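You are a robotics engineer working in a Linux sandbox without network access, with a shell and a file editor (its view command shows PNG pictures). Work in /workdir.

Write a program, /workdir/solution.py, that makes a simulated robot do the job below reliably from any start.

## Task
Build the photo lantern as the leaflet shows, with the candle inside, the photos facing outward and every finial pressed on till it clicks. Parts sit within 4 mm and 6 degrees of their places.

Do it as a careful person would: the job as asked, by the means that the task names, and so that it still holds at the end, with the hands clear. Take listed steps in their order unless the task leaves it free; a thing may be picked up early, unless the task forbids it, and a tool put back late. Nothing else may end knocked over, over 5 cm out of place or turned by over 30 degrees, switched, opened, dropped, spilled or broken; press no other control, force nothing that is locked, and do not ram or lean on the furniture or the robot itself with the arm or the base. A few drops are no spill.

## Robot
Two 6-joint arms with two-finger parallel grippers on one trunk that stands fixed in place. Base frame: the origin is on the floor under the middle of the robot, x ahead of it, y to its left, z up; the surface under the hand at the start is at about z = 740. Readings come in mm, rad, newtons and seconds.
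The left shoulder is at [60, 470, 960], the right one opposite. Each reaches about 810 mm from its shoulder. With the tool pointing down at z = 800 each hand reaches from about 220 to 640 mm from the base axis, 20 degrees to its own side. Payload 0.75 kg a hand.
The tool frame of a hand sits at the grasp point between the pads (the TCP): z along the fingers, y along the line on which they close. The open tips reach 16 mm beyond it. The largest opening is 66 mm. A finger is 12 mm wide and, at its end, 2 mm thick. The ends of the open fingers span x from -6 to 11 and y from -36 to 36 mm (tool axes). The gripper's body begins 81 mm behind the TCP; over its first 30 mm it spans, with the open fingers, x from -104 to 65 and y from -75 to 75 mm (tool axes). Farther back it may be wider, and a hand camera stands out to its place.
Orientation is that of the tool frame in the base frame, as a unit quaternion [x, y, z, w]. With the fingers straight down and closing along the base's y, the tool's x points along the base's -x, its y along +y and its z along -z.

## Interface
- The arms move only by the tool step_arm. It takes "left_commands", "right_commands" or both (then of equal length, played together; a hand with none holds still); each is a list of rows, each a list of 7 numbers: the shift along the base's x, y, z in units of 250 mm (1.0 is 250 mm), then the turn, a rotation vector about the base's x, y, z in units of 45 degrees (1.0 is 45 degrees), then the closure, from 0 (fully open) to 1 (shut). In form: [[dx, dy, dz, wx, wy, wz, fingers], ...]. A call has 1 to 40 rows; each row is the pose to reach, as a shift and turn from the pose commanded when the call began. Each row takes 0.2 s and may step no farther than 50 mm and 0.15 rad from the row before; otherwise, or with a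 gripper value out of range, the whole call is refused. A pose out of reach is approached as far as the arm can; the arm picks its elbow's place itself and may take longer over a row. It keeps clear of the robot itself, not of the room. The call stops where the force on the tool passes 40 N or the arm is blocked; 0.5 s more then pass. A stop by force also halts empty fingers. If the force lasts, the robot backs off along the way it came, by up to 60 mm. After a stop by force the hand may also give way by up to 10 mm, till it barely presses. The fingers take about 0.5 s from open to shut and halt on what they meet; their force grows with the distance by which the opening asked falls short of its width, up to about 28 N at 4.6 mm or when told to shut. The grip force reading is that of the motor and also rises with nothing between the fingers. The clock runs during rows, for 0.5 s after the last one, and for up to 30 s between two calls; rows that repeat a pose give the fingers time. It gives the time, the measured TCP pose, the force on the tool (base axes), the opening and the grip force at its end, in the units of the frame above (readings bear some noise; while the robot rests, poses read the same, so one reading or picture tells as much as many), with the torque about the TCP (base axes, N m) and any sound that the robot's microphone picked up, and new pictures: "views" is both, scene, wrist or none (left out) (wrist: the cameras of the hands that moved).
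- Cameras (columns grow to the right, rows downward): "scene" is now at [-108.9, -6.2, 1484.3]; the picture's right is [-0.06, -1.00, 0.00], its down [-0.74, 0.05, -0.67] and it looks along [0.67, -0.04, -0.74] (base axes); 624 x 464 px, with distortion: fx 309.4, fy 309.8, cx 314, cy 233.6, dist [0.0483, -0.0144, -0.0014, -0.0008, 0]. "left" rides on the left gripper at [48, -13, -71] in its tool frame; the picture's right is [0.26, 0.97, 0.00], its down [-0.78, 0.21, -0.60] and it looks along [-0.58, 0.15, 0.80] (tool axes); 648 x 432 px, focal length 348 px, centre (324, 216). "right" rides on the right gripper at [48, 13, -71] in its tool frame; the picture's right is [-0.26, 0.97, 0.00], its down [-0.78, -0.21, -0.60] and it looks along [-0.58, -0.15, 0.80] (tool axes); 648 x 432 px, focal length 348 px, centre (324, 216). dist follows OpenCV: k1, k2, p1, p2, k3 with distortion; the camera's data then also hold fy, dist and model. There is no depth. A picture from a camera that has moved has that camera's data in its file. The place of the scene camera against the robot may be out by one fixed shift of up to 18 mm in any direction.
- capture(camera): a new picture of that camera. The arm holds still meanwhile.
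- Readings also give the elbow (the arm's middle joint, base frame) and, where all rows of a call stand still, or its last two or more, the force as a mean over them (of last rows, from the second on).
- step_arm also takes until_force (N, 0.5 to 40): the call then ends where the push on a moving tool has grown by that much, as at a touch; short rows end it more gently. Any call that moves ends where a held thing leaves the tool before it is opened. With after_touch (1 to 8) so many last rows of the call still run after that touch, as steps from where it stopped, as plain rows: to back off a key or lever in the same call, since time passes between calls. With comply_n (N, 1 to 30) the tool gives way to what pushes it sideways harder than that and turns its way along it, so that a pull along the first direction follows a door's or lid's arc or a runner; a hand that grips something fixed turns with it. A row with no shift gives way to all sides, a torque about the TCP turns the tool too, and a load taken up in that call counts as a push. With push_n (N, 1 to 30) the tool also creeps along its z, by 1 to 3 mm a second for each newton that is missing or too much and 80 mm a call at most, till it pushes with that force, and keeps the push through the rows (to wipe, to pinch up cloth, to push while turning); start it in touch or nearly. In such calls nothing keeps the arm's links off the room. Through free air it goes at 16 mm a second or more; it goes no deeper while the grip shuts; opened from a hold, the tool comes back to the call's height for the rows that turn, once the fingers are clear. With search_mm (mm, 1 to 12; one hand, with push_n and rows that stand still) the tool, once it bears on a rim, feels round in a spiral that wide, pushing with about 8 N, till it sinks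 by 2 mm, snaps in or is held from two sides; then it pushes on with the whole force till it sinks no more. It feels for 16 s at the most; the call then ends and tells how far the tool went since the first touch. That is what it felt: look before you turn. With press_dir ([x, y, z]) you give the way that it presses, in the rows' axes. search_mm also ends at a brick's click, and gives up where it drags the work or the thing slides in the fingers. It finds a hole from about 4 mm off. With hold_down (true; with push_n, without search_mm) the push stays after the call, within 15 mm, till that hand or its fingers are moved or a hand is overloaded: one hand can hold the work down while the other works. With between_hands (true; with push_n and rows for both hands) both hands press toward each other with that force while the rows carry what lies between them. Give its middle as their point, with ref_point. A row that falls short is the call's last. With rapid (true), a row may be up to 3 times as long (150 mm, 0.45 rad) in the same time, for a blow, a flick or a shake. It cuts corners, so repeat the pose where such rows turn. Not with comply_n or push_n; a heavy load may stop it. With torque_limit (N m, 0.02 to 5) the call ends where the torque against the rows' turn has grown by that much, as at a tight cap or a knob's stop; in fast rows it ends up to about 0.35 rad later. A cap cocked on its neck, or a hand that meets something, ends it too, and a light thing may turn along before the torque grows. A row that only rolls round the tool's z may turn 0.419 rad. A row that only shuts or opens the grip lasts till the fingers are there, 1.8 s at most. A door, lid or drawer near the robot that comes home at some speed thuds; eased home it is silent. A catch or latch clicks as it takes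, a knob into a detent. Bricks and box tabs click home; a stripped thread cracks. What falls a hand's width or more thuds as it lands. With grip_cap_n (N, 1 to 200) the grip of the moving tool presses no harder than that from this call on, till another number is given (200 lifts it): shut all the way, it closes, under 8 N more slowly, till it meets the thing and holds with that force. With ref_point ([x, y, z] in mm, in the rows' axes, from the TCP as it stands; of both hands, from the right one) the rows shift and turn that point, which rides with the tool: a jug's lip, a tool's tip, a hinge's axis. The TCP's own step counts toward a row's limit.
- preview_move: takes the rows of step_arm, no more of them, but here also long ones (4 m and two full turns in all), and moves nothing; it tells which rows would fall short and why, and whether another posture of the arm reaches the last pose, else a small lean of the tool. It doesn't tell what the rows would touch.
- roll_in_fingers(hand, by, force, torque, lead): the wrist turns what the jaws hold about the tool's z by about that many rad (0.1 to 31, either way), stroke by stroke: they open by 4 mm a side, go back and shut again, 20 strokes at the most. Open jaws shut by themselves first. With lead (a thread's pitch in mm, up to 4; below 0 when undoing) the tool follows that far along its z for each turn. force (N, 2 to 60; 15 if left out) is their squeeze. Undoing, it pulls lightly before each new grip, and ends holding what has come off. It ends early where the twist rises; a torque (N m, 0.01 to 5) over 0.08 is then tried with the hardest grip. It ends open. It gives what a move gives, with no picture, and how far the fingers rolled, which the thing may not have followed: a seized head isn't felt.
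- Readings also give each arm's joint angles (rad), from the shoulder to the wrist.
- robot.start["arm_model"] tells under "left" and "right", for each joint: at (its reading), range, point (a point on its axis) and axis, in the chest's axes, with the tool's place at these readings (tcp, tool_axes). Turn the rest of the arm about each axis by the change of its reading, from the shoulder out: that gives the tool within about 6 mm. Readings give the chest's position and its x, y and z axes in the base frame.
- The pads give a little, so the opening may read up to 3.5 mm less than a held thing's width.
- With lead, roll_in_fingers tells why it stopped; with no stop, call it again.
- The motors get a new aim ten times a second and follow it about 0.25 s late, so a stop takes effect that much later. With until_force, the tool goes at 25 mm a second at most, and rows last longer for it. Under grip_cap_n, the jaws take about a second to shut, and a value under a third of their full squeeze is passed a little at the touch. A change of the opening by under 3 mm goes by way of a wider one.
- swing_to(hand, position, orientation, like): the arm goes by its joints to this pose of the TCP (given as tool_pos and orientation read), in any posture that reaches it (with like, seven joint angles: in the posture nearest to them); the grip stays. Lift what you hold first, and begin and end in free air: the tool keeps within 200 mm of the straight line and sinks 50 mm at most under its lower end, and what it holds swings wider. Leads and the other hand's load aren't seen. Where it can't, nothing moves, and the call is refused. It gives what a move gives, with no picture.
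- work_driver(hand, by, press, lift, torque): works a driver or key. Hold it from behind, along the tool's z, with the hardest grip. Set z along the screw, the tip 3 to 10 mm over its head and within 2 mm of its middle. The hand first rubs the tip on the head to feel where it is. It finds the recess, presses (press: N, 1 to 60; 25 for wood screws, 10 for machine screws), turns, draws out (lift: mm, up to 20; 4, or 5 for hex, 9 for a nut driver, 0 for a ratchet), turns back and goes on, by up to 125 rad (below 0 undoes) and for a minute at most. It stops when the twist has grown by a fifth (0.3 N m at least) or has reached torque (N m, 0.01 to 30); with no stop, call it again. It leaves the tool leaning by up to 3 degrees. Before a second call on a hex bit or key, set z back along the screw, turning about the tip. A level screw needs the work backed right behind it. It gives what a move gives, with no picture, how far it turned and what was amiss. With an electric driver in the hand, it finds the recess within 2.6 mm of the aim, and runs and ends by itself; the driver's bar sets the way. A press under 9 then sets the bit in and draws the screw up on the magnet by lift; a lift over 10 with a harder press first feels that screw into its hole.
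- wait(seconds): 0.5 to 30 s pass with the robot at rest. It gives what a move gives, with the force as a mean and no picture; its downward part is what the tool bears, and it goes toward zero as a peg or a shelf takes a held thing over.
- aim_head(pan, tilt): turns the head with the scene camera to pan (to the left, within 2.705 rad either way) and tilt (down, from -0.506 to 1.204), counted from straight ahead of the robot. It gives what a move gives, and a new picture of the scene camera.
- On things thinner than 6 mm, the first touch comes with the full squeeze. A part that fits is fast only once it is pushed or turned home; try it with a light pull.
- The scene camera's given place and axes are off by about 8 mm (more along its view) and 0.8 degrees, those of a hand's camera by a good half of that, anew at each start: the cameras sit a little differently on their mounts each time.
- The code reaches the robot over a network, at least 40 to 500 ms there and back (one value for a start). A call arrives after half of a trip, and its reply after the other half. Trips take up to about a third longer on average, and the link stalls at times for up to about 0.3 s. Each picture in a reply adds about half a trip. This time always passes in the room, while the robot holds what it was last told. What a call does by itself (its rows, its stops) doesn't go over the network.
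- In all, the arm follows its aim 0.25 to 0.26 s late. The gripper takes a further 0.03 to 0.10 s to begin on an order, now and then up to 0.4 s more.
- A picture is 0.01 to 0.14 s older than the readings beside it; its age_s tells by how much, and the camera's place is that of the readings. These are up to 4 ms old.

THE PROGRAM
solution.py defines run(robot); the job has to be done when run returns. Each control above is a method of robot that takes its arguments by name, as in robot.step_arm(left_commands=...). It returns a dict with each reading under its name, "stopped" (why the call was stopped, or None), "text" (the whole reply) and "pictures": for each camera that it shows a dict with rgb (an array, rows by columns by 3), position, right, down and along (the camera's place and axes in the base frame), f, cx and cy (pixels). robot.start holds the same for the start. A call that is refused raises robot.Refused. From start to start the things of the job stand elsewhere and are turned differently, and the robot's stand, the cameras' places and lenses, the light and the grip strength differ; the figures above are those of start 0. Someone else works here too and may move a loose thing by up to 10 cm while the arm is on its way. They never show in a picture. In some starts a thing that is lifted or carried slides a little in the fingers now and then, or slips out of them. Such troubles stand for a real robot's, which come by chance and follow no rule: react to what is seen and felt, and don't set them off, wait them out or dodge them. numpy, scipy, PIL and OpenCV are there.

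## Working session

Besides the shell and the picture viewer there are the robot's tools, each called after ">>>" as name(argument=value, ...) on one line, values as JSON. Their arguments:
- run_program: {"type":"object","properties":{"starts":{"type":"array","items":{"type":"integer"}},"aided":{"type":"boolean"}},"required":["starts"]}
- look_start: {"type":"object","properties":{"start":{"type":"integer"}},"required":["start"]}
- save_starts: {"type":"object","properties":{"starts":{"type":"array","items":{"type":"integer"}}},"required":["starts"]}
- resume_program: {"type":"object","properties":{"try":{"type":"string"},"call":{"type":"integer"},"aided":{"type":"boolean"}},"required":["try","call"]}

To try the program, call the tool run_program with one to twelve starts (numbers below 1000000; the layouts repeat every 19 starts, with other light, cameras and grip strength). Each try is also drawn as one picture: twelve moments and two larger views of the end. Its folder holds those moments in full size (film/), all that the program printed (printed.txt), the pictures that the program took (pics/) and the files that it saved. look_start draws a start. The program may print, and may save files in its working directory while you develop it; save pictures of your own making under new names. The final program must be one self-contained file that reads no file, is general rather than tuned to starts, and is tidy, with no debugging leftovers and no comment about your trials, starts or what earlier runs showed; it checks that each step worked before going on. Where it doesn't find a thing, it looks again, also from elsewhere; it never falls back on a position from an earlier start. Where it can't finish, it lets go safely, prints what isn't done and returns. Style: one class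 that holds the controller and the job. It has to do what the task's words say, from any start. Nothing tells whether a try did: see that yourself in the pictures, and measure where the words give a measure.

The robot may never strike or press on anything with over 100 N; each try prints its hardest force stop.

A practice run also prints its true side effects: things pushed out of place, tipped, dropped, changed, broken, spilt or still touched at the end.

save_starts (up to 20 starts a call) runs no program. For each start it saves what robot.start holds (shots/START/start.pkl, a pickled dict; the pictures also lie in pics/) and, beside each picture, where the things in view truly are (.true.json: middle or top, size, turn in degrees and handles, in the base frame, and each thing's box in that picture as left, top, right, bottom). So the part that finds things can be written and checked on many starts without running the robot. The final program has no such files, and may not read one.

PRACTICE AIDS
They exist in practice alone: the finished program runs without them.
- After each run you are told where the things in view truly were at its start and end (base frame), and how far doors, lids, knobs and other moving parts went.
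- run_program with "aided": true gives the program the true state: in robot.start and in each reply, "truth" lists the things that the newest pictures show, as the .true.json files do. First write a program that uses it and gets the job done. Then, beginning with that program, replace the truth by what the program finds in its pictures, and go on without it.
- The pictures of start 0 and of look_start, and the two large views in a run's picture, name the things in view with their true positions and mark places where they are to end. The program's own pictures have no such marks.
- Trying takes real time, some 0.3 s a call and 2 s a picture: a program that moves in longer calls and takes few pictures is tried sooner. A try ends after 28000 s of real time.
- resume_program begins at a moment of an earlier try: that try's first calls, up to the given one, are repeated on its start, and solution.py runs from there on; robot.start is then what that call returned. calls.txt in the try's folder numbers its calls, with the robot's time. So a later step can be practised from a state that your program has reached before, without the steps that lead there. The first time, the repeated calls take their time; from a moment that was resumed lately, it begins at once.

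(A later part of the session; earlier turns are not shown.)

View /workdir/tmp/ov0.png

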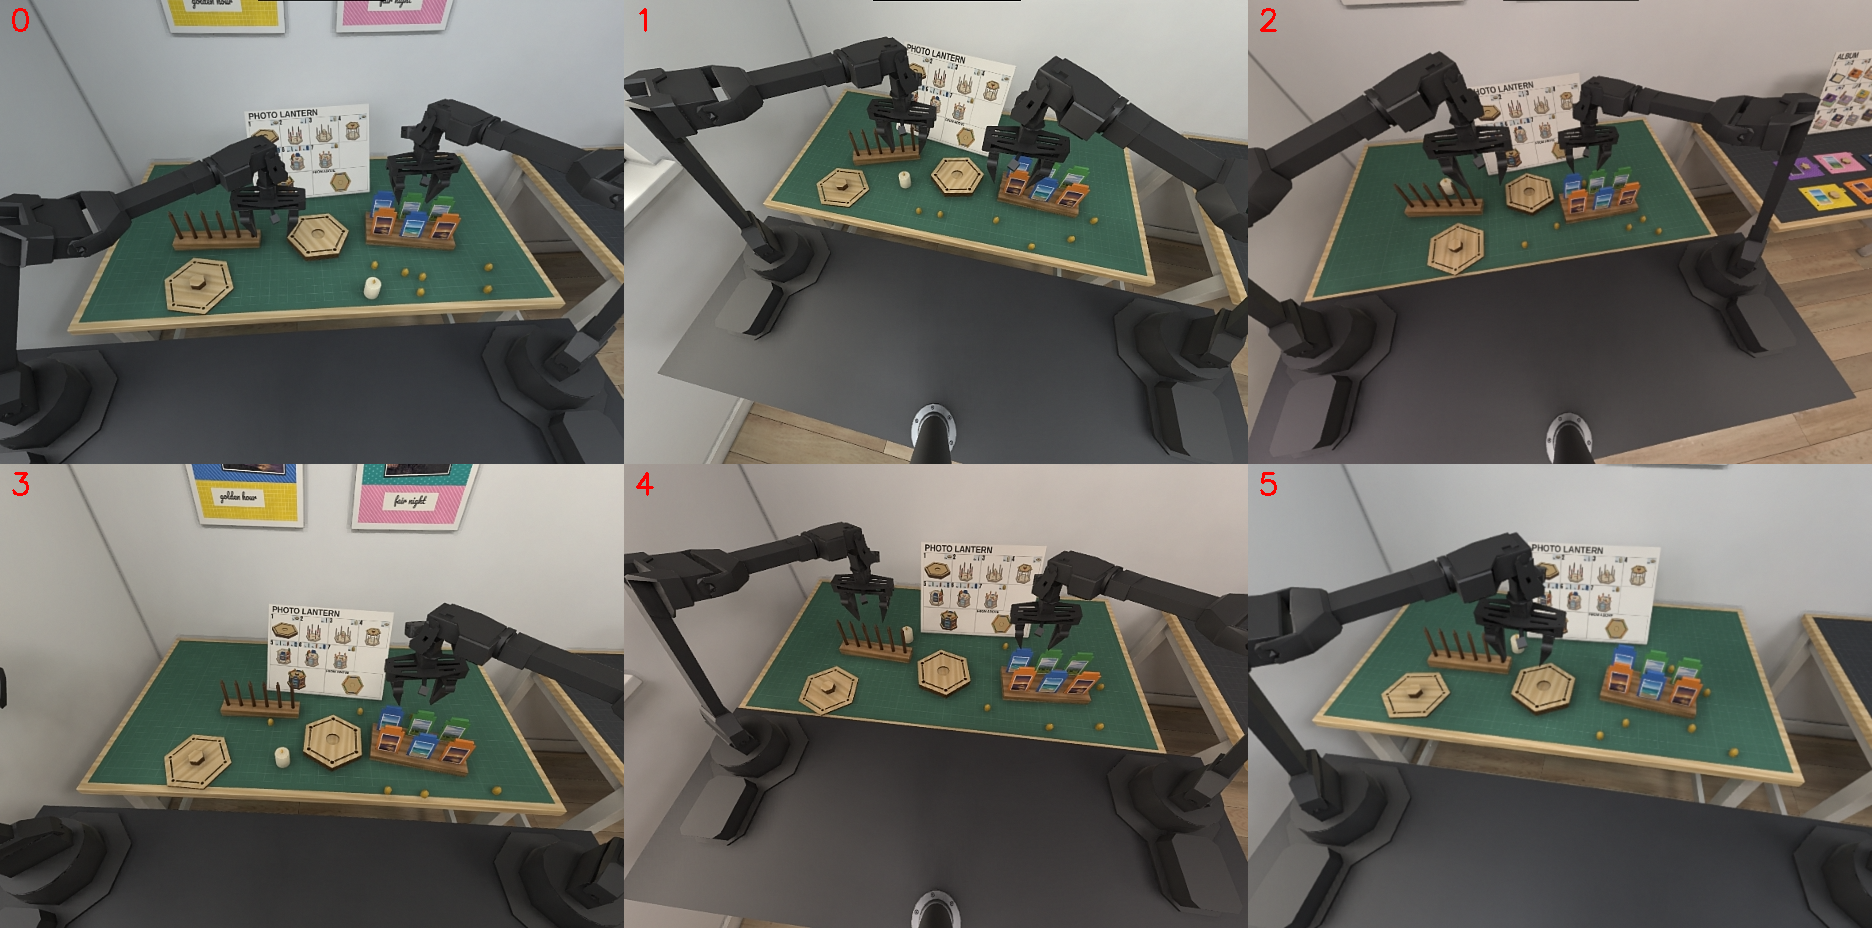

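View /workdir/tmp/ov1.png

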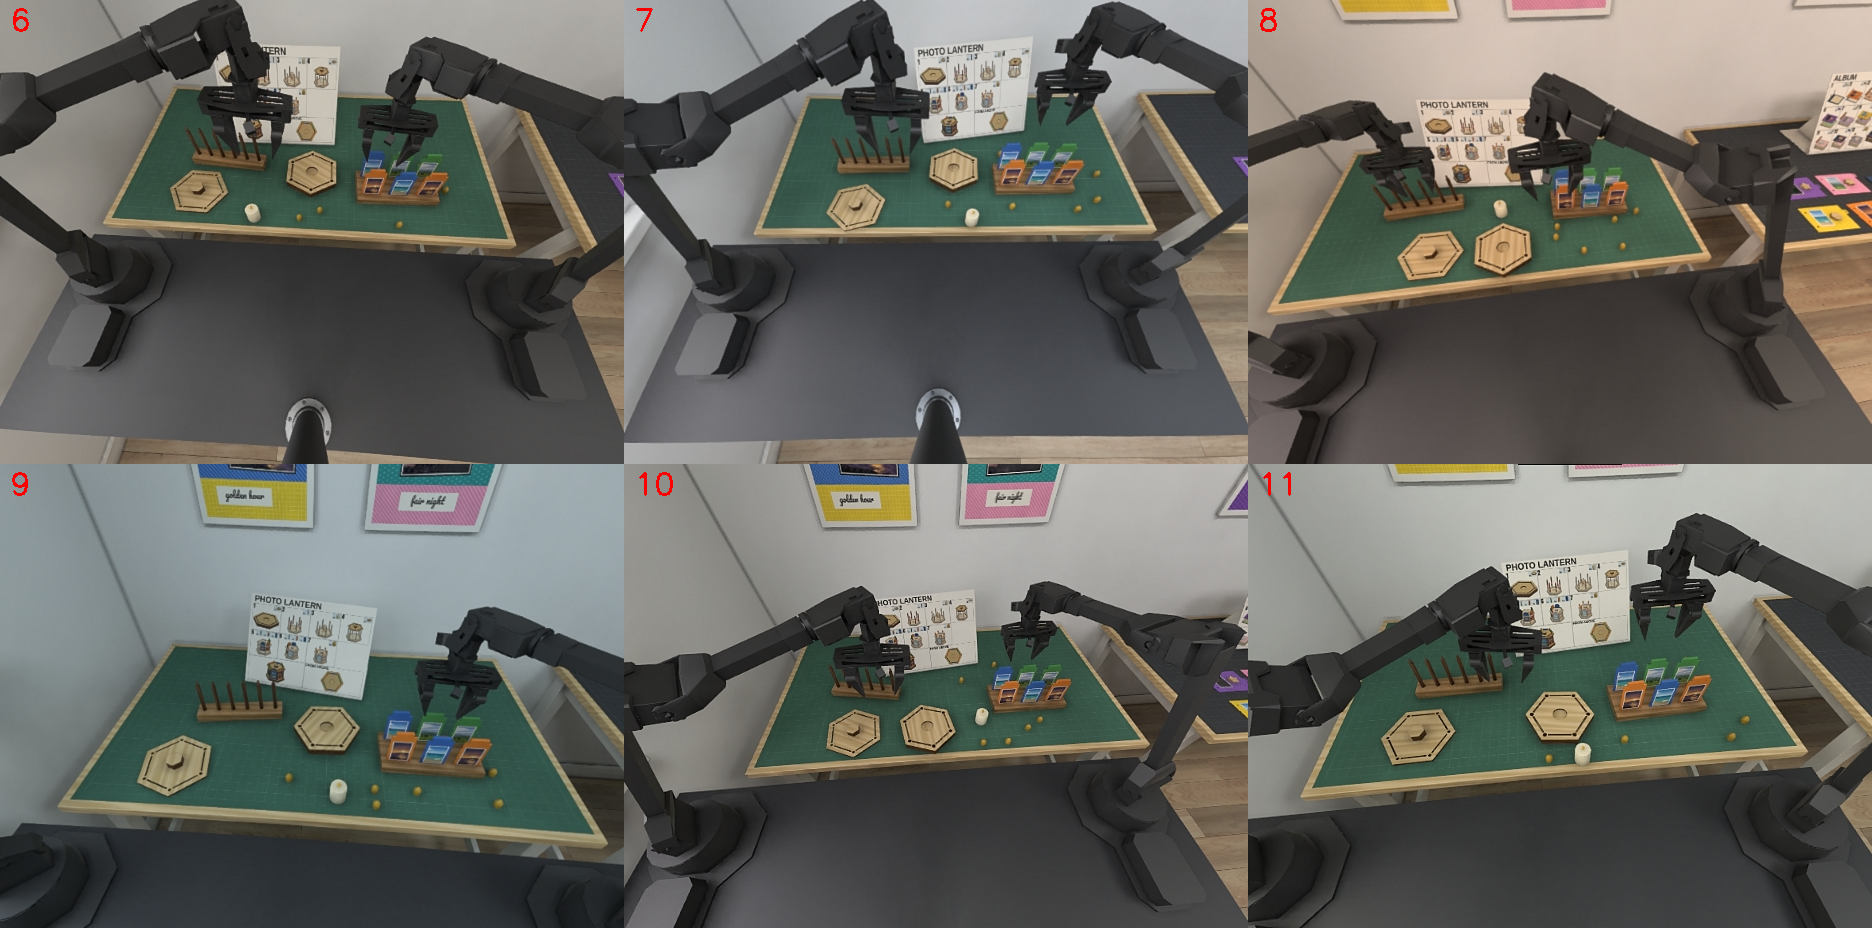

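View /workdir/tmp/ov2.png

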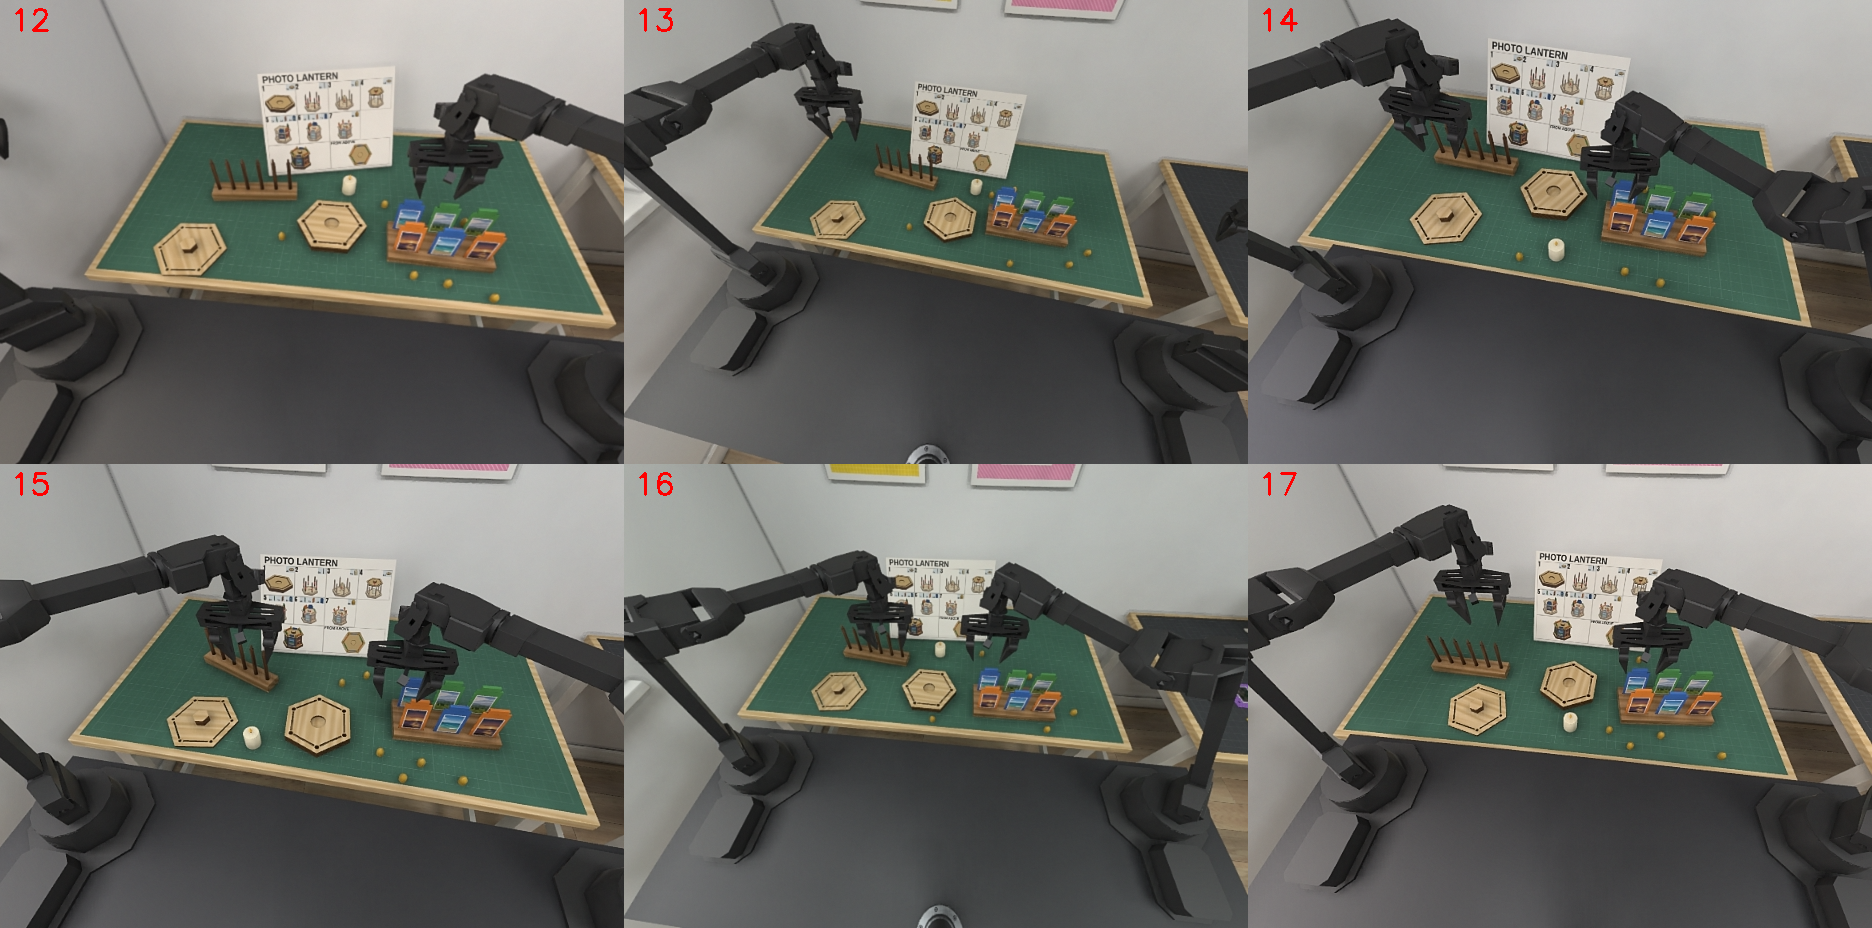

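```bash
cd /workdir; mkdir -p dev; cat > dev/base.py <<'E'
import numpy as np, cv2, pickle, time
from scipy.spatial.transform import Rotation as Rot

DOWN = np.array([[-1.,0,0],[0,1,0],[0,0,-1]])
def rz(a): return Rot.from_rotvec([0,0,a]).as_matrix()
def rv(v): return Rot.from_rotvec(v).as_matrix()
class X:
    def __init__(s, robot):
        s.r=robot; s.last=robot.start; s.grip={'left':0.,'right':0.}; s.n=0
        s.cmd={h:s.pose(h) for h in ('left','right')}
    def pose(s,h):
        return np.array(s.last[h+'_tool_pos'],float), Rot.from_quat(s.last[h+'_orientation']).as_matrix()
    def move(s,h,p,R=None,grip=None,step=40,rstep=0.12,hold=0,**kw):
        p0,R0=s.cmd[h]
        if R is None: R=R0
        p=np.array(p,float)
        if grip is not None: s.grip[h]=grip
        w=Rot.from_matrix(R@R0.T).as_rotvec()
        n=int(max(1,np.ceil(np.linalg.norm(p-p0)/step),np.ceil(np.linalg.norm(w)/rstep)))
        rows=[list((p-p0)*(i/n)/250)+list(w*(i/n)/(np.pi/4))+[s.grip[h]] for i in range(1,n+1)]
        rows+= [rows[-1]]*hold
        s.last=s.r.step_arm(**{h+'_commands':[[float(x) for x in r] for r in rows]},**kw)
        s.cmd[h]=(p,R)
        q,Q=s.pose(h)
        print('move',h,p.round(1),'err',(q-p).round(1),np.degrees(Rot.from_matrix(Q@R.T).as_rotvec()).round(2),'F',s.last[h+'_contact_force'],'open',s.last[h+'_opening'],s.last['stopped'],'t',s.last['clock'])
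        return s.last
    def snap(s,c,name):
        o=s.r.capture(camera=c)
        d=dict(o['pictures'][c]); d['state']={k:v for k,v in s.last.items() if k!='pictures'}; d['truth']=o.get('truth')
        pickle.dump(d,open(name+'.pkl','wb'))
        return d
def camlook(h,cpos,target,up=(0,0,1)):
    sg=1 if h=='left' else -1
    C=np.array([[0.26*sg,0.97,0],[-0.78,0.21*sg,-0.60],[-0.58,0.15*sg,0.80]]).T
    u,_,vt=np.linalg.svd(C); C=u@vt
    a=np.array(target,float)-cpos; a/=np.linalg.norm(a)
    r=np.cross(a,up); r/=np.linalg.norm(r); d=np.cross(a,r)
    R=np.stack([r,d,a],1)@C.T
    return np.array(cpos)-R@np.array([48,-13*sg,-71]),R
E
cat dev/base.py > solution.py; cat >> solution.py <<'E'
def run(robot):
    x=X(robot)
    print(robot.start.keys()); print(robot.start.get('truth'))
    print([m for m in dir(robot) if not m.startswith('_')])
    h='right'
    x.move('left',[300,400,1020],DOWN)
    print(x.last['text'])
    for k,(c,t) in enumerate([([500,-20,1000],[790,-20,880]),([600,60,1010],[800,60,930]),([600,-100,1010],[800,-100,930]),([600,-100,960],[790,-100,840]),([600,60,960],[790,60,840])]):
        p,R=camlook(h,np.array(c,float),t,up=(0,0,-1))
        x.move(h,p,R,hold=2)
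        x.snap(h,f'leaf{k}')
    o=robot.capture(camera='scene'); print(o.keys()); print(o['text'])
E
python3 - <<'E'
import pickle,numpy as np
p=pickle.load(open('/workdir/shots/0/start.pkl','rb'))['pictures']['scene']
for u,v in [(370,192),(252,197)]:
    d=p['along']+p['right']*(u-p['cx'])/p['f']+p['down']*(v-p['cy'])/p['f']
    print(p['position']+d*(740-p['position'][2])/d[2])
for u,v in [(369,104),(245,112)]:
    d=p['along']+p['right']*(u-p['cx'])/p['f']+p['down']*(v-p['cy'])/p['f']
    print(p['position']+d*(840-p['position'][0])/d[0])
E
```

```text
[ 763.97025922 -269.30581049  740.        ]
[763.13798846 165.64802225 740.        ]
[ 840.         -240.07975194 1037.6900159 ]
[ 840.          151.27367426 1023.5479286 ]
```

```bash
cd /workdir; python3 - <<'E'
s=open('solution.py').read()
s=s.replace("[([500,-20,1000],[790,-20,880]),([600,60,1010],[800,60,930]),([600,-100,1010],[800,-100,930]),([600,-100,960],[790,-100,840]),([600,60,960],[790,60,840])]",
"[([520,-50,1030],[800,-50,900]),([630,40,1040],[810,40,960]),([630,-150,1040],[810,-150,960]),([630,-150,980],[790,-150,870]),([630,40,970],[790,40,860]),([640,-50,950],[780,-50,820])]")
open('solution.py','w').write(s)
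E
```

```text
(no output)
```

>>> run_program(starts=[0], aided=true)

```text
start 0: the program ran to its end; ended at 13 s after 14 calls; force stops 0; side effects: none; picture: runs/003_start0/film.png
truly, at the start (base frame, mm): lantern base middle [532.0, -58.0, 752.0], turned 34.0 degrees; lantern pillar middle [536.0, 367.0, 813.0], turned -91.0 degrees; lantern pillar middle [535.0, 323.0, 813.0], turned -91.0 degrees; lantern pillar middle [535.0, 279.0, 813.0], turned -91.0 degrees; lantern pillar middle [534.0, 235.0, 813.0], turned -91.0 degrees; lantern pillar middle [533.0, 191.0, 813.0], turned -91.0 degrees; lantern pillar middle [532.0, 147.0, 813.0], turned -91.0 degrees; battery candle middle [322.0, -192.0, 774.0], turned 43.0 degrees; lantern top middle [376.0, 290.0, 753.0], turned -101.0 degrees; blue photo slide middle [502.0, -346.0, 809.0], turned -99.0 degrees; orange photo slide middle [520.0, -257.0, 809.0], turned -99.0 degrees; green photo slide middle [562.0, -446.0, 809.0], turned -99.0 degrees; blue photo slide middle [594.0, -269.0, 809.0], turned -99.0 degrees; orange photo slide middle [488.0, -434.0, 809.0], turned -99.0 degrees; green photo slide middle [580.0, -358.0, 809.0], turned -99.0 degrees; gold finial middle [312.0, -328.0, 752.0], turned -51.0 degrees
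truly, at the end (base frame, mm): lantern base middle [532.0, -58.0, 752.0], turned 34.0 degrees; lantern pillar middle [536.0, 367.0, 813.0], turned -91.0 degrees; lantern pillar middle [535.0, 323.0, 813.0], turned -91.0 degrees; lantern pillar middle [535.0, 279.0, 813.0], turned -91.0 degrees; lantern pillar middle [534.0, 235.0, 813.0], turned -91.0 degrees; lantern pillar middle [533.0, 191.0, 813.0], turned -91.0 degrees; lantern pillar middle [532.0, 147.0, 813.0], turned -91.0 degrees; battery candle middle [322.0, -192.0, 774.0], turned 43.0 degrees; lantern top middle [376.0, 290.0, 753.0], turned -101.0 degrees; blue photo slide middle [502.0, -346.0, 809.0], turned -99.0 degrees; orange photo slide middle [520.0, -257.0, 809.0], turned -99.0 degrees; green photo slide middle [562.0, -446.0, 809.0], turned -99.0 degrees; blue photo slide middle [594.0, -269.0, 809.0], turned -99.0 degrees; orange photo slide middle [488.0, -434.0, 809.0], turned -99.0 degrees; green photo slide middle [580.0, -358.0, 809.0], turned -99.0 degrees; gold finial middle [312.0, -328.0, 752.0], turned -51.0 degrees
ot_top_z': [746.0, 873.0]}, {'name': 'green photo slide', 'centre': [562.0, -446.0, 809.0], 'size': [64.0, 8.0, 127.0], 'yaw': -99.0, 'tilt': 2, 'foot_top_z': [746.0, 873.0]}, {'name': 'blue photo slide', 'centre': [594.0, -269.0, 809.0], 'size': [64.0, 8.0, 127.0], 'yaw': -99.0, 'tilt': 2, 'foot_top_z': [746.0, 873.0]}, {'name': 'orange photo slide', 'centre': [488.0, -434.0, 809.0], 'size': [64.0, 8.0, 127.0], 'yaw': -99.0, 'tilt': 2, 'foot_top_z': [746.0, 873.0]}, {'name': 'green photo slide', 'centre': [580.0, -358.0, 809.0], 'size': [64.0, 8.0, 127.0], 'yaw': -99.0, 'tilt': 2, 'foot_top_z': [746.0, 873.0]}, {'name': 'gold finial', 'centre': [312.0, -328.0, 752.0],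 'size': [18.0, 18.0, 25.0], 'yaw': -51.0, 'tilt': 0, 'foot_top_z': [740.0, 765.0]}]
['Refused', 'start']
move left [ 300.  400. 1020.] err [ 1.3 -2.3  9.4] [-0.69  0.    0.23] F [6.2, -3.0, 3.2] open 66.1 None t 2.4
clock: 2.4
left_tool_pos: [301.3, 397.7, 1029.4]
left_orientation: [-0.002, 1.0, -0.006, 0.0]
left_contact_force: [6.2, -3.0, 3.2]
left_moment: [0.05, -0.14, 0.1]
left_opening: 66.1
left_gripper_force: 0.0
left_joint angles: [0.283, -0.349, 0.0, 2.03, 0.012, 1.457, 0.284]
left_elbow: [15.7, 482.5, 1262.1]
right_tool_pos: [408.9, -268.1, 1013.9]
right_orientation: [-0.002, 1.0, -0.007, -0.01]
right_contact_force: [-1.7, -0.9, -0.1]
right_moment: [0.11, -0.09, 0.02]
right_opening: 66.1
right_gripper_force: 0.0
right_joint angles: [0.525, 0.169, 0.0, 1.508, -0.002, 1.487, 0.522]
right_elbow: [154.9, -419.2, 1246.8]
left joints allow a turn about the tool's z of: [3.316, -2.793]
chest position: [0.1, -0.1, 960.0]
chest axes: [[1.0, 0.0, 0.0], [0.0, 1.0, 0.0], [0.0, 0.0, 1.0]]
head pan, tilt: [-0.063, 0.831]
move right [597.5 -50.4 991.2] err [-39.7 -49.7  -0.5] [ 0.46  6.8  -3.03] F [-7.3, -5.9, 0.8] open 66.1 None t 4.4
move right [ 708.1   39.6 1002.5] err [-150.2 -139.7  -11.4] [ 0.49  7.74 -3.03] F [-5.6, -5.8, 0.0] open 66.1 None t 5.3
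move right [ 708.1 -150.4 1002.5] err [-148.9 -136.5  -16.9] [ 0.46  8.43 -3.29] F [13.2, 5.0, 0.5] open 66.1 None t 7.6
move right [ 699.9 -150.4  928.8] err [-152.2 -136.1   -2.7] [ 0.34  7.04 -3.13] F [-1.7, -1.1, 1.9] open 66.1 None t 9.1
move right [699.9  39.6 918.8] err [-152.7 -138.7   -9.4] [-0.26  7.66 -2.88] F [-14.4, -12.7, -1.6] open 66.1 None t 11.2
move right [701.7 -50.4 889.2] err [-152.7 -140.4  -20.3] [-0.78  8.27 -3.43] F [16.5, 9.3, -1.4] open 66.1 None t 12.9
dict_keys(['stopped', 'text', 'taken', 'truth', 'pictures'])
taken
```

```bash
cd /workdir; ls -R runs/003_start0 | head -60; cat runs/003_start0/calls.txt; python3 - <<'E'
import pickle,cv2,numpy as np
ims=[cv2.rotate(pickle.load(open(f'runs/003_start0/leaf{k}.pkl','rb'))['rgb'][:,:,::-1],cv2.ROTATE_180) for k in range(6)]
cv2.imwrite('tmp/a.png',np.vstack([np.hstack(ims[:3]),np.hstack(ims[3:])]))
E
```

```text
runs/003_start0:
calls.txt
film
film.png
leaf0.pkl
leaf1.pkl
leaf2.pkl
leaf3.pkl
leaf4.pkl
leaf5.pkl
pics
printed.txt
solution.py

runs/003_start0/film:
00_0s.png
01_0s.png
02_5s.png
03_5s.png
04_5s.png
05_11s.png
06_11s.png
07_13s.png
08_13s.png
09_13s.png
10_13s.png
11_13s.png

runs/003_start0/pics:
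000_left.json
000_left.png
000_right.json
000_right.png
000_scene.json
000_scene.png
003_right.json
003_right.png
006_right.json
006_right.png
008_right.json
008_right.png
010_right.json
010_right.png
013_right.json
013_right.png
015_right.json
015_right.png
016_scene.json
016_scene.png
1 2.4 s step_arm
2 4.4 s step_arm
3 4.5 s capture
4 5.3 s step_arm
5 5.4 s capture
6 7.6 s step_arm
7 7.7 s capture
8 9.1 s step_arm
9 9.2 s capture
10 11.2 s step_arm
11 11.3 s capture
12 12.9 s step_arm
13 13.0 s capture
14 13.1 s capture
```

View /workdir/tmp/a.png

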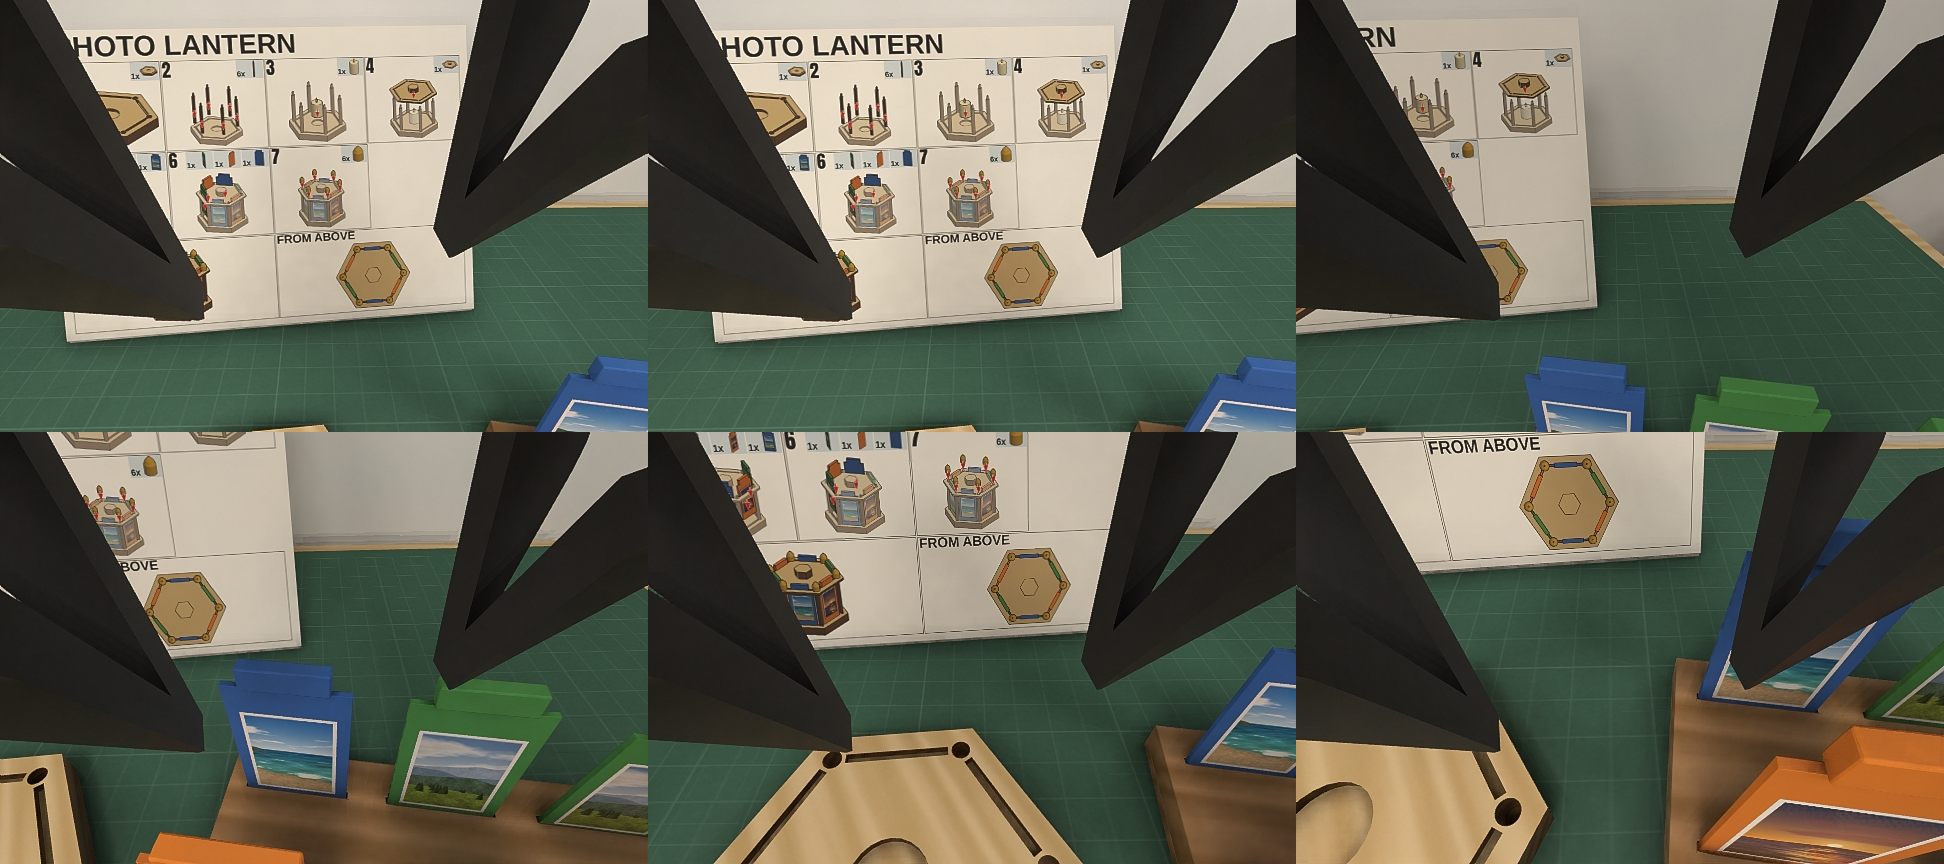

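```bash
cd /workdir; python3 - <<'E'
import pickle,cv2,numpy as np
ims=[cv2.rotate(pickle.load(open(f'runs/003_start0/leaf{k}.pkl','rb'))['rgb'][:,:,::-1],cv2.ROTATE_180) for k in range(6)]
a=cv2.resize(ims[0][20:330,60:480],None,fx=3,fy=3,interpolation=cv2.INTER_CUBIC)
b=cv2.resize(ims[4][0:230,40:460],None,fx=3,fy=3,interpolation=cv2.INTER_CUBIC)
cv2.imwrite('tmp/a.png',np.vstack([a,b]))
E
```

```text
(no output)
```

View /workdir/tmp/a.png

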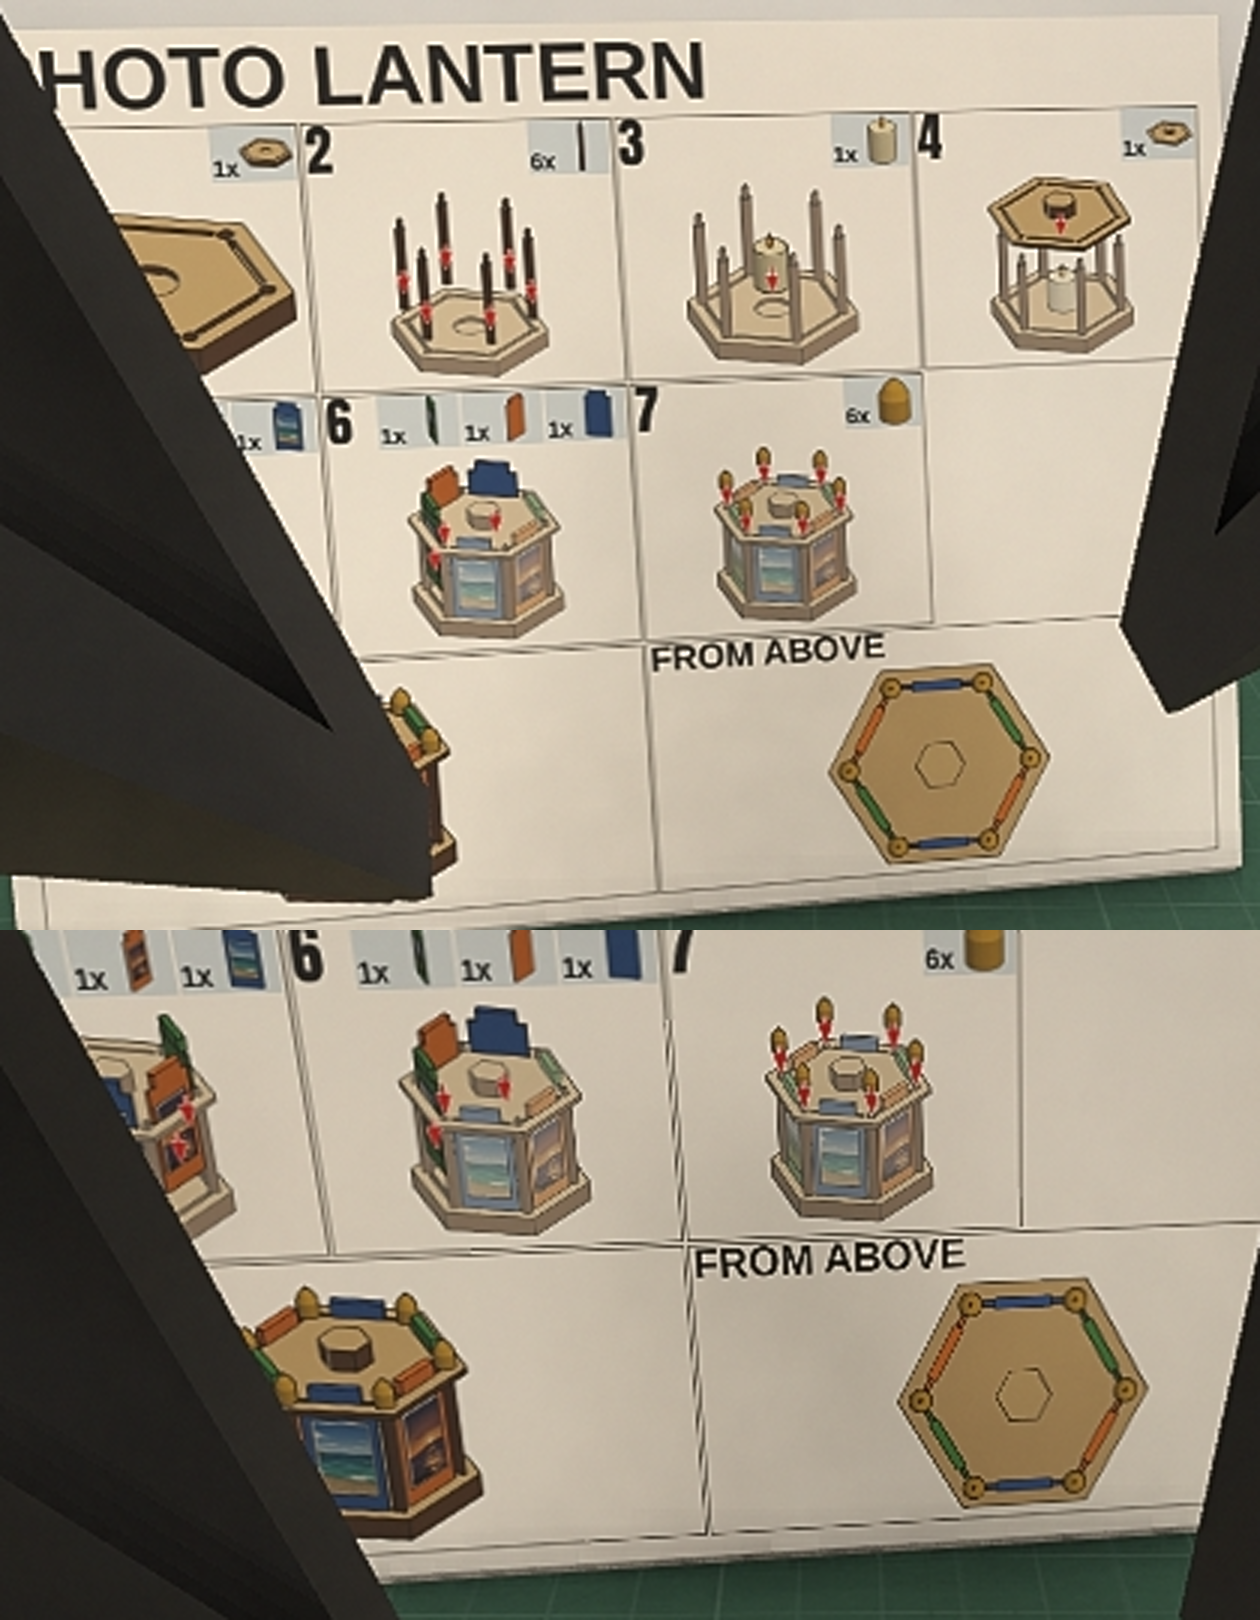

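View /workdir/runs/003_start0/film.png

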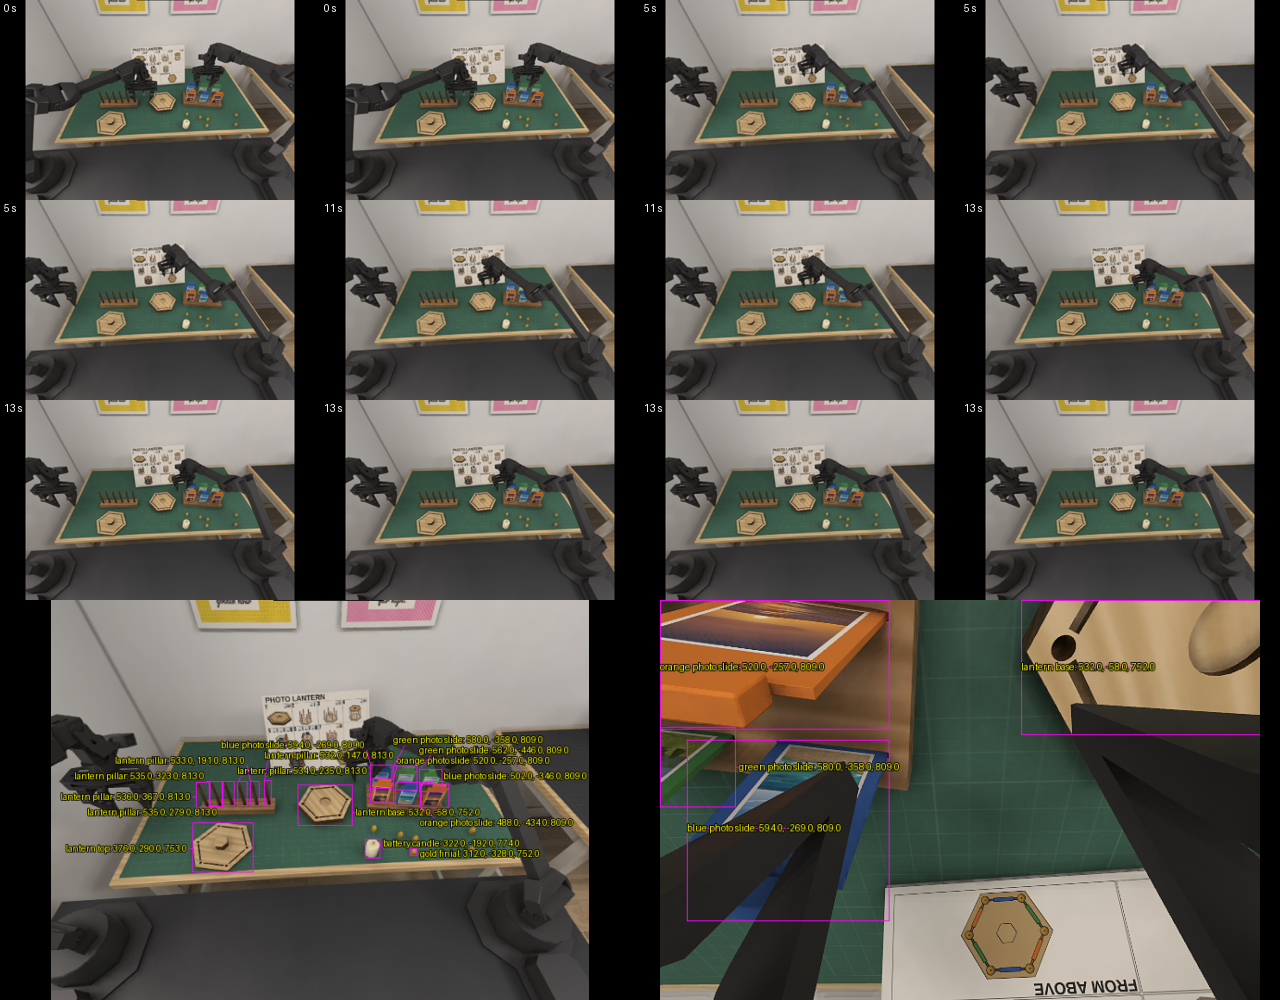

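```bash
cd /workdir
cat > dev/kin.py <<'E'
import numpy as np
from scipy.spatial.transform import Rotation as Rot
DOWN = np.array([[-1.,0,0],[0,1,0],[0,0,-1]])
def rv(v): return Rot.from_rotvec(v).as_matrix()
def rx(a): c,s=np.cos(a),np.sin(a); return np.array([[1,0,0],[0,c,-s],[0,s,c]])
def ry(a): c,s=np.cos(a),np.sin(a); return np.array([[c,0,s],[0,1,0],[-s,0,c]])
def rz(a): c,s=np.cos(a),np.sin(a); return np.array([[c,-s,0],[s,c,0],[0,0,1]])
def logR(R): return Rot.from_matrix(R).as_rotvec()
SG={'left':-1,'right':1}
def shoulder(h): return np.array([60,-470*SG[h],960.])
def fk(h,q):
    s=SG[h]; q=np.asarray(q,float)
    if len(q)==7: q=np.delete(q,2)
    A=rz(s*q[0])@ry(q[1]); e=shoulder(h)+A@[60,0,300]
    B=A@ry(q[2]); w=e+B@[0,0,300]
    R=B@rz(s*q[3])@ry(q[4])@rz(s*q[5])
    return w+R@[0,0,200],R
def ik(h,p,R,flip=False):
    s=SG[h]; w=p-R@[0,0,200]-shoulder(h)
    d=np.linalg.norm(w); L=np.hypot(60,300); o=np.arctan2(60,300)
    c=(d*d-L*L-300**2)/(2*L*300)
    if abs(c)>1: return None
    b=np.arccos(c); a=np.arctan2(np.hypot(w[0],w[1]),w[2])-np.arctan2(300*np.sin(b),L+300*c)
    az=np.arctan2(w[1],w[0]); M=(rz(az)@ry(a+b)).T@R
    q5=np.arccos(np.clip(M[2,2],-1,1)); q4=np.arctan2(M[1,2],M[0,2]); q6=np.arctan2(M[2,1],-M[2,0])
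    if flip: q5=-q5; q4-=np.pi*np.sign(q4); q6-=np.pi*np.sign(q6)
    return np.array([s*az,a-o,b+o,s*q4,q5,s*q6])
def jac(h,q):
    p,R=fk(h,q); J=np.zeros((6,6))
    for i in range(6):
        d=np.zeros(6); d[i]=1e-6; p1,R1=fk(h,q+d); J[:3,i]=(p1-p)/1e-6; J[3:,i]=logR(R1@R.T)/1e-6
    return J
def tool(az,tilt,roll=0.):
    return rz(az)@ry(np.pi-tilt)@rz(roll)
def azim(h,p): d=np.array(p)-shoulder(h); return np.arctan2(d[1],d[0])
E
python3 - <<'E'
import sys; sys.path.insert(0,'/workdir/dev')
from kin import *
import pickle
for s in range(5):
    d=pickle.load(open(f'/workdir/shots/{s}/start.pkl','rb'))
    for h in SG:
        q=d['arm_model'][h]['at']; p,R=fk(h,q)
        Rr=Rot.from_quat(d[h+'_orientation']).as_matrix()
        print(h,(p-d[h+'_tool_pos']).round(2),np.degrees(logR(R@Rr.T)).round(2),(ik(h,np.array(d[h+'_tool_pos']),Rr)-np.delete(q,2)).round(3))
        pic=d['pictures'][h]; C=np.stack([pic['right'],pic['down'],pic['along']],1)
        print('   cam',(Rr.T@(pic['position']-d[h+'_tool_pos'])).round(2),(Rr.T@C).T.round(3).tolist())
import cv2
ims=[]
for h in SG:
    row=[]
    for s in (0,3,5,9):
        im=pickle.load(open(f'/workdir/shots/{s}/start.pkl','rb'))['pictures'][h]['rgb'][:,:,::-1]
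        row.append(cv2.resize(((im/255.)**0.6*255).astype(np.uint8),None,fx=.7,fy=.7))
    ims.append(np.hstack(row))
cv2.imwrite('/workdir/tmp/a.png',np.vstack(ims))
E
```

```text
left [ 0.16 -0.22 -0.38] [0.01 0.06 0.01] [ 0.    -0.002  0.002 -0.001 -0.001  0.   ]
   cam [ 48.12 -12.46 -70.99] [[0.258, 0.966, -0.0], [-0.775, 0.207, -0.598], [-0.577, 0.154, 0.802]]
right [ 0.24  0.29 -0.15] [-0.05  0.04  0.03] [-0.001 -0.002  0.002  0.    -0.001 -0.   ]
   cam [ 48.24  11.98 -71.07] [[-0.256, 0.967, 0.0], [-0.775, -0.205, -0.598], [-0.578, -0.153, 0.802]]
left [ 0.41 -0.25 -0.29] [0.07 0.   0.01] [-0.    -0.002  0.002  0.001 -0.001 -0.   ]
   cam [ 47.75 -13.18 -70.79] [[0.257, 0.966, -0.002], [-0.775, 0.205, -0.598], [-0.577, 0.155, 0.802]]
right [ 0.11  0.23 -0.39] [0.04 0.09 0.06] [ 0.001 -0.001  0.    -0.002  0.001  0.002]
   cam [ 48.63  12.81 -70.96] [[-0.256, 0.967, -0.001], [-0.776, -0.206, -0.596], [-0.576, -0.152, 0.803]]
left [ 0.17 -0.52 -0.5 ] [ 0.02  0.06 -0.01] [ 0.    -0.002  0.002 -0.001 -0.     0.   ]
   cam [ 48.16 -12.36 -70.83] [[0.256, 0.967, 0.0], [-0.776, 0.206, -0.596], [-0.577, 0.153, 0.803]]
right [ 0.27  0.26 -0.37] [-0.04  0.09  0.02] [ 0.    -0.003  0.003 -0.001 -0.002  0.001]
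   cam [ 47.92  12.09 -71.01] [[-0.257, 0.967, 0.001], [-0.776, -0.205, -0.596], [-0.576, -0.154, 0.803]]
left [ 0.06  0.13 -0.11] [ 0.02  0.01 -0.03] [-0. -0. -0.  0.  0.  0.]
   cam [ 48.37 -13.06 -70.78] [[0.257, 0.966, 0.0], [-0.775, 0.206, -0.597], [-0.577, 0.153, 0.802]]
right [ 0.16  0.36 -0.33] [ 0.01  0.04 -0.  ] [-0.    -0.002  0.001 -0.     0.    -0.   ]
   cam [ 48.14  13.74 -70.7 ] [[-0.256, 0.967, 0.001], [-0.775, -0.205, -0.597], [-0.577, -0.154, 0.802]]
left [ 0.21 -0.11 -0.37] [ 0.11  0.01 -0.03] [-0.001 -0.002  0.001  0.002 -0.001 -0.001]
   cam [ 48.4  -13.17 -70.93] [[0.256, 0.967, -0.002], [-0.776, 0.205, -0.597], [-0.576, 0.154, 0.802]]
right [ 0.44  0.26 -0.6 ] [-0.03 -0.01  0.08] [-0.    -0.002  0.001  0.001  0.001  0.001]
   cam [ 47.02  13.29 -70.46] [[-0.256, 0.967, 0.0], [-0.776, -0.205, -0.597], [-0.577, -0.153, 0.803]]
```

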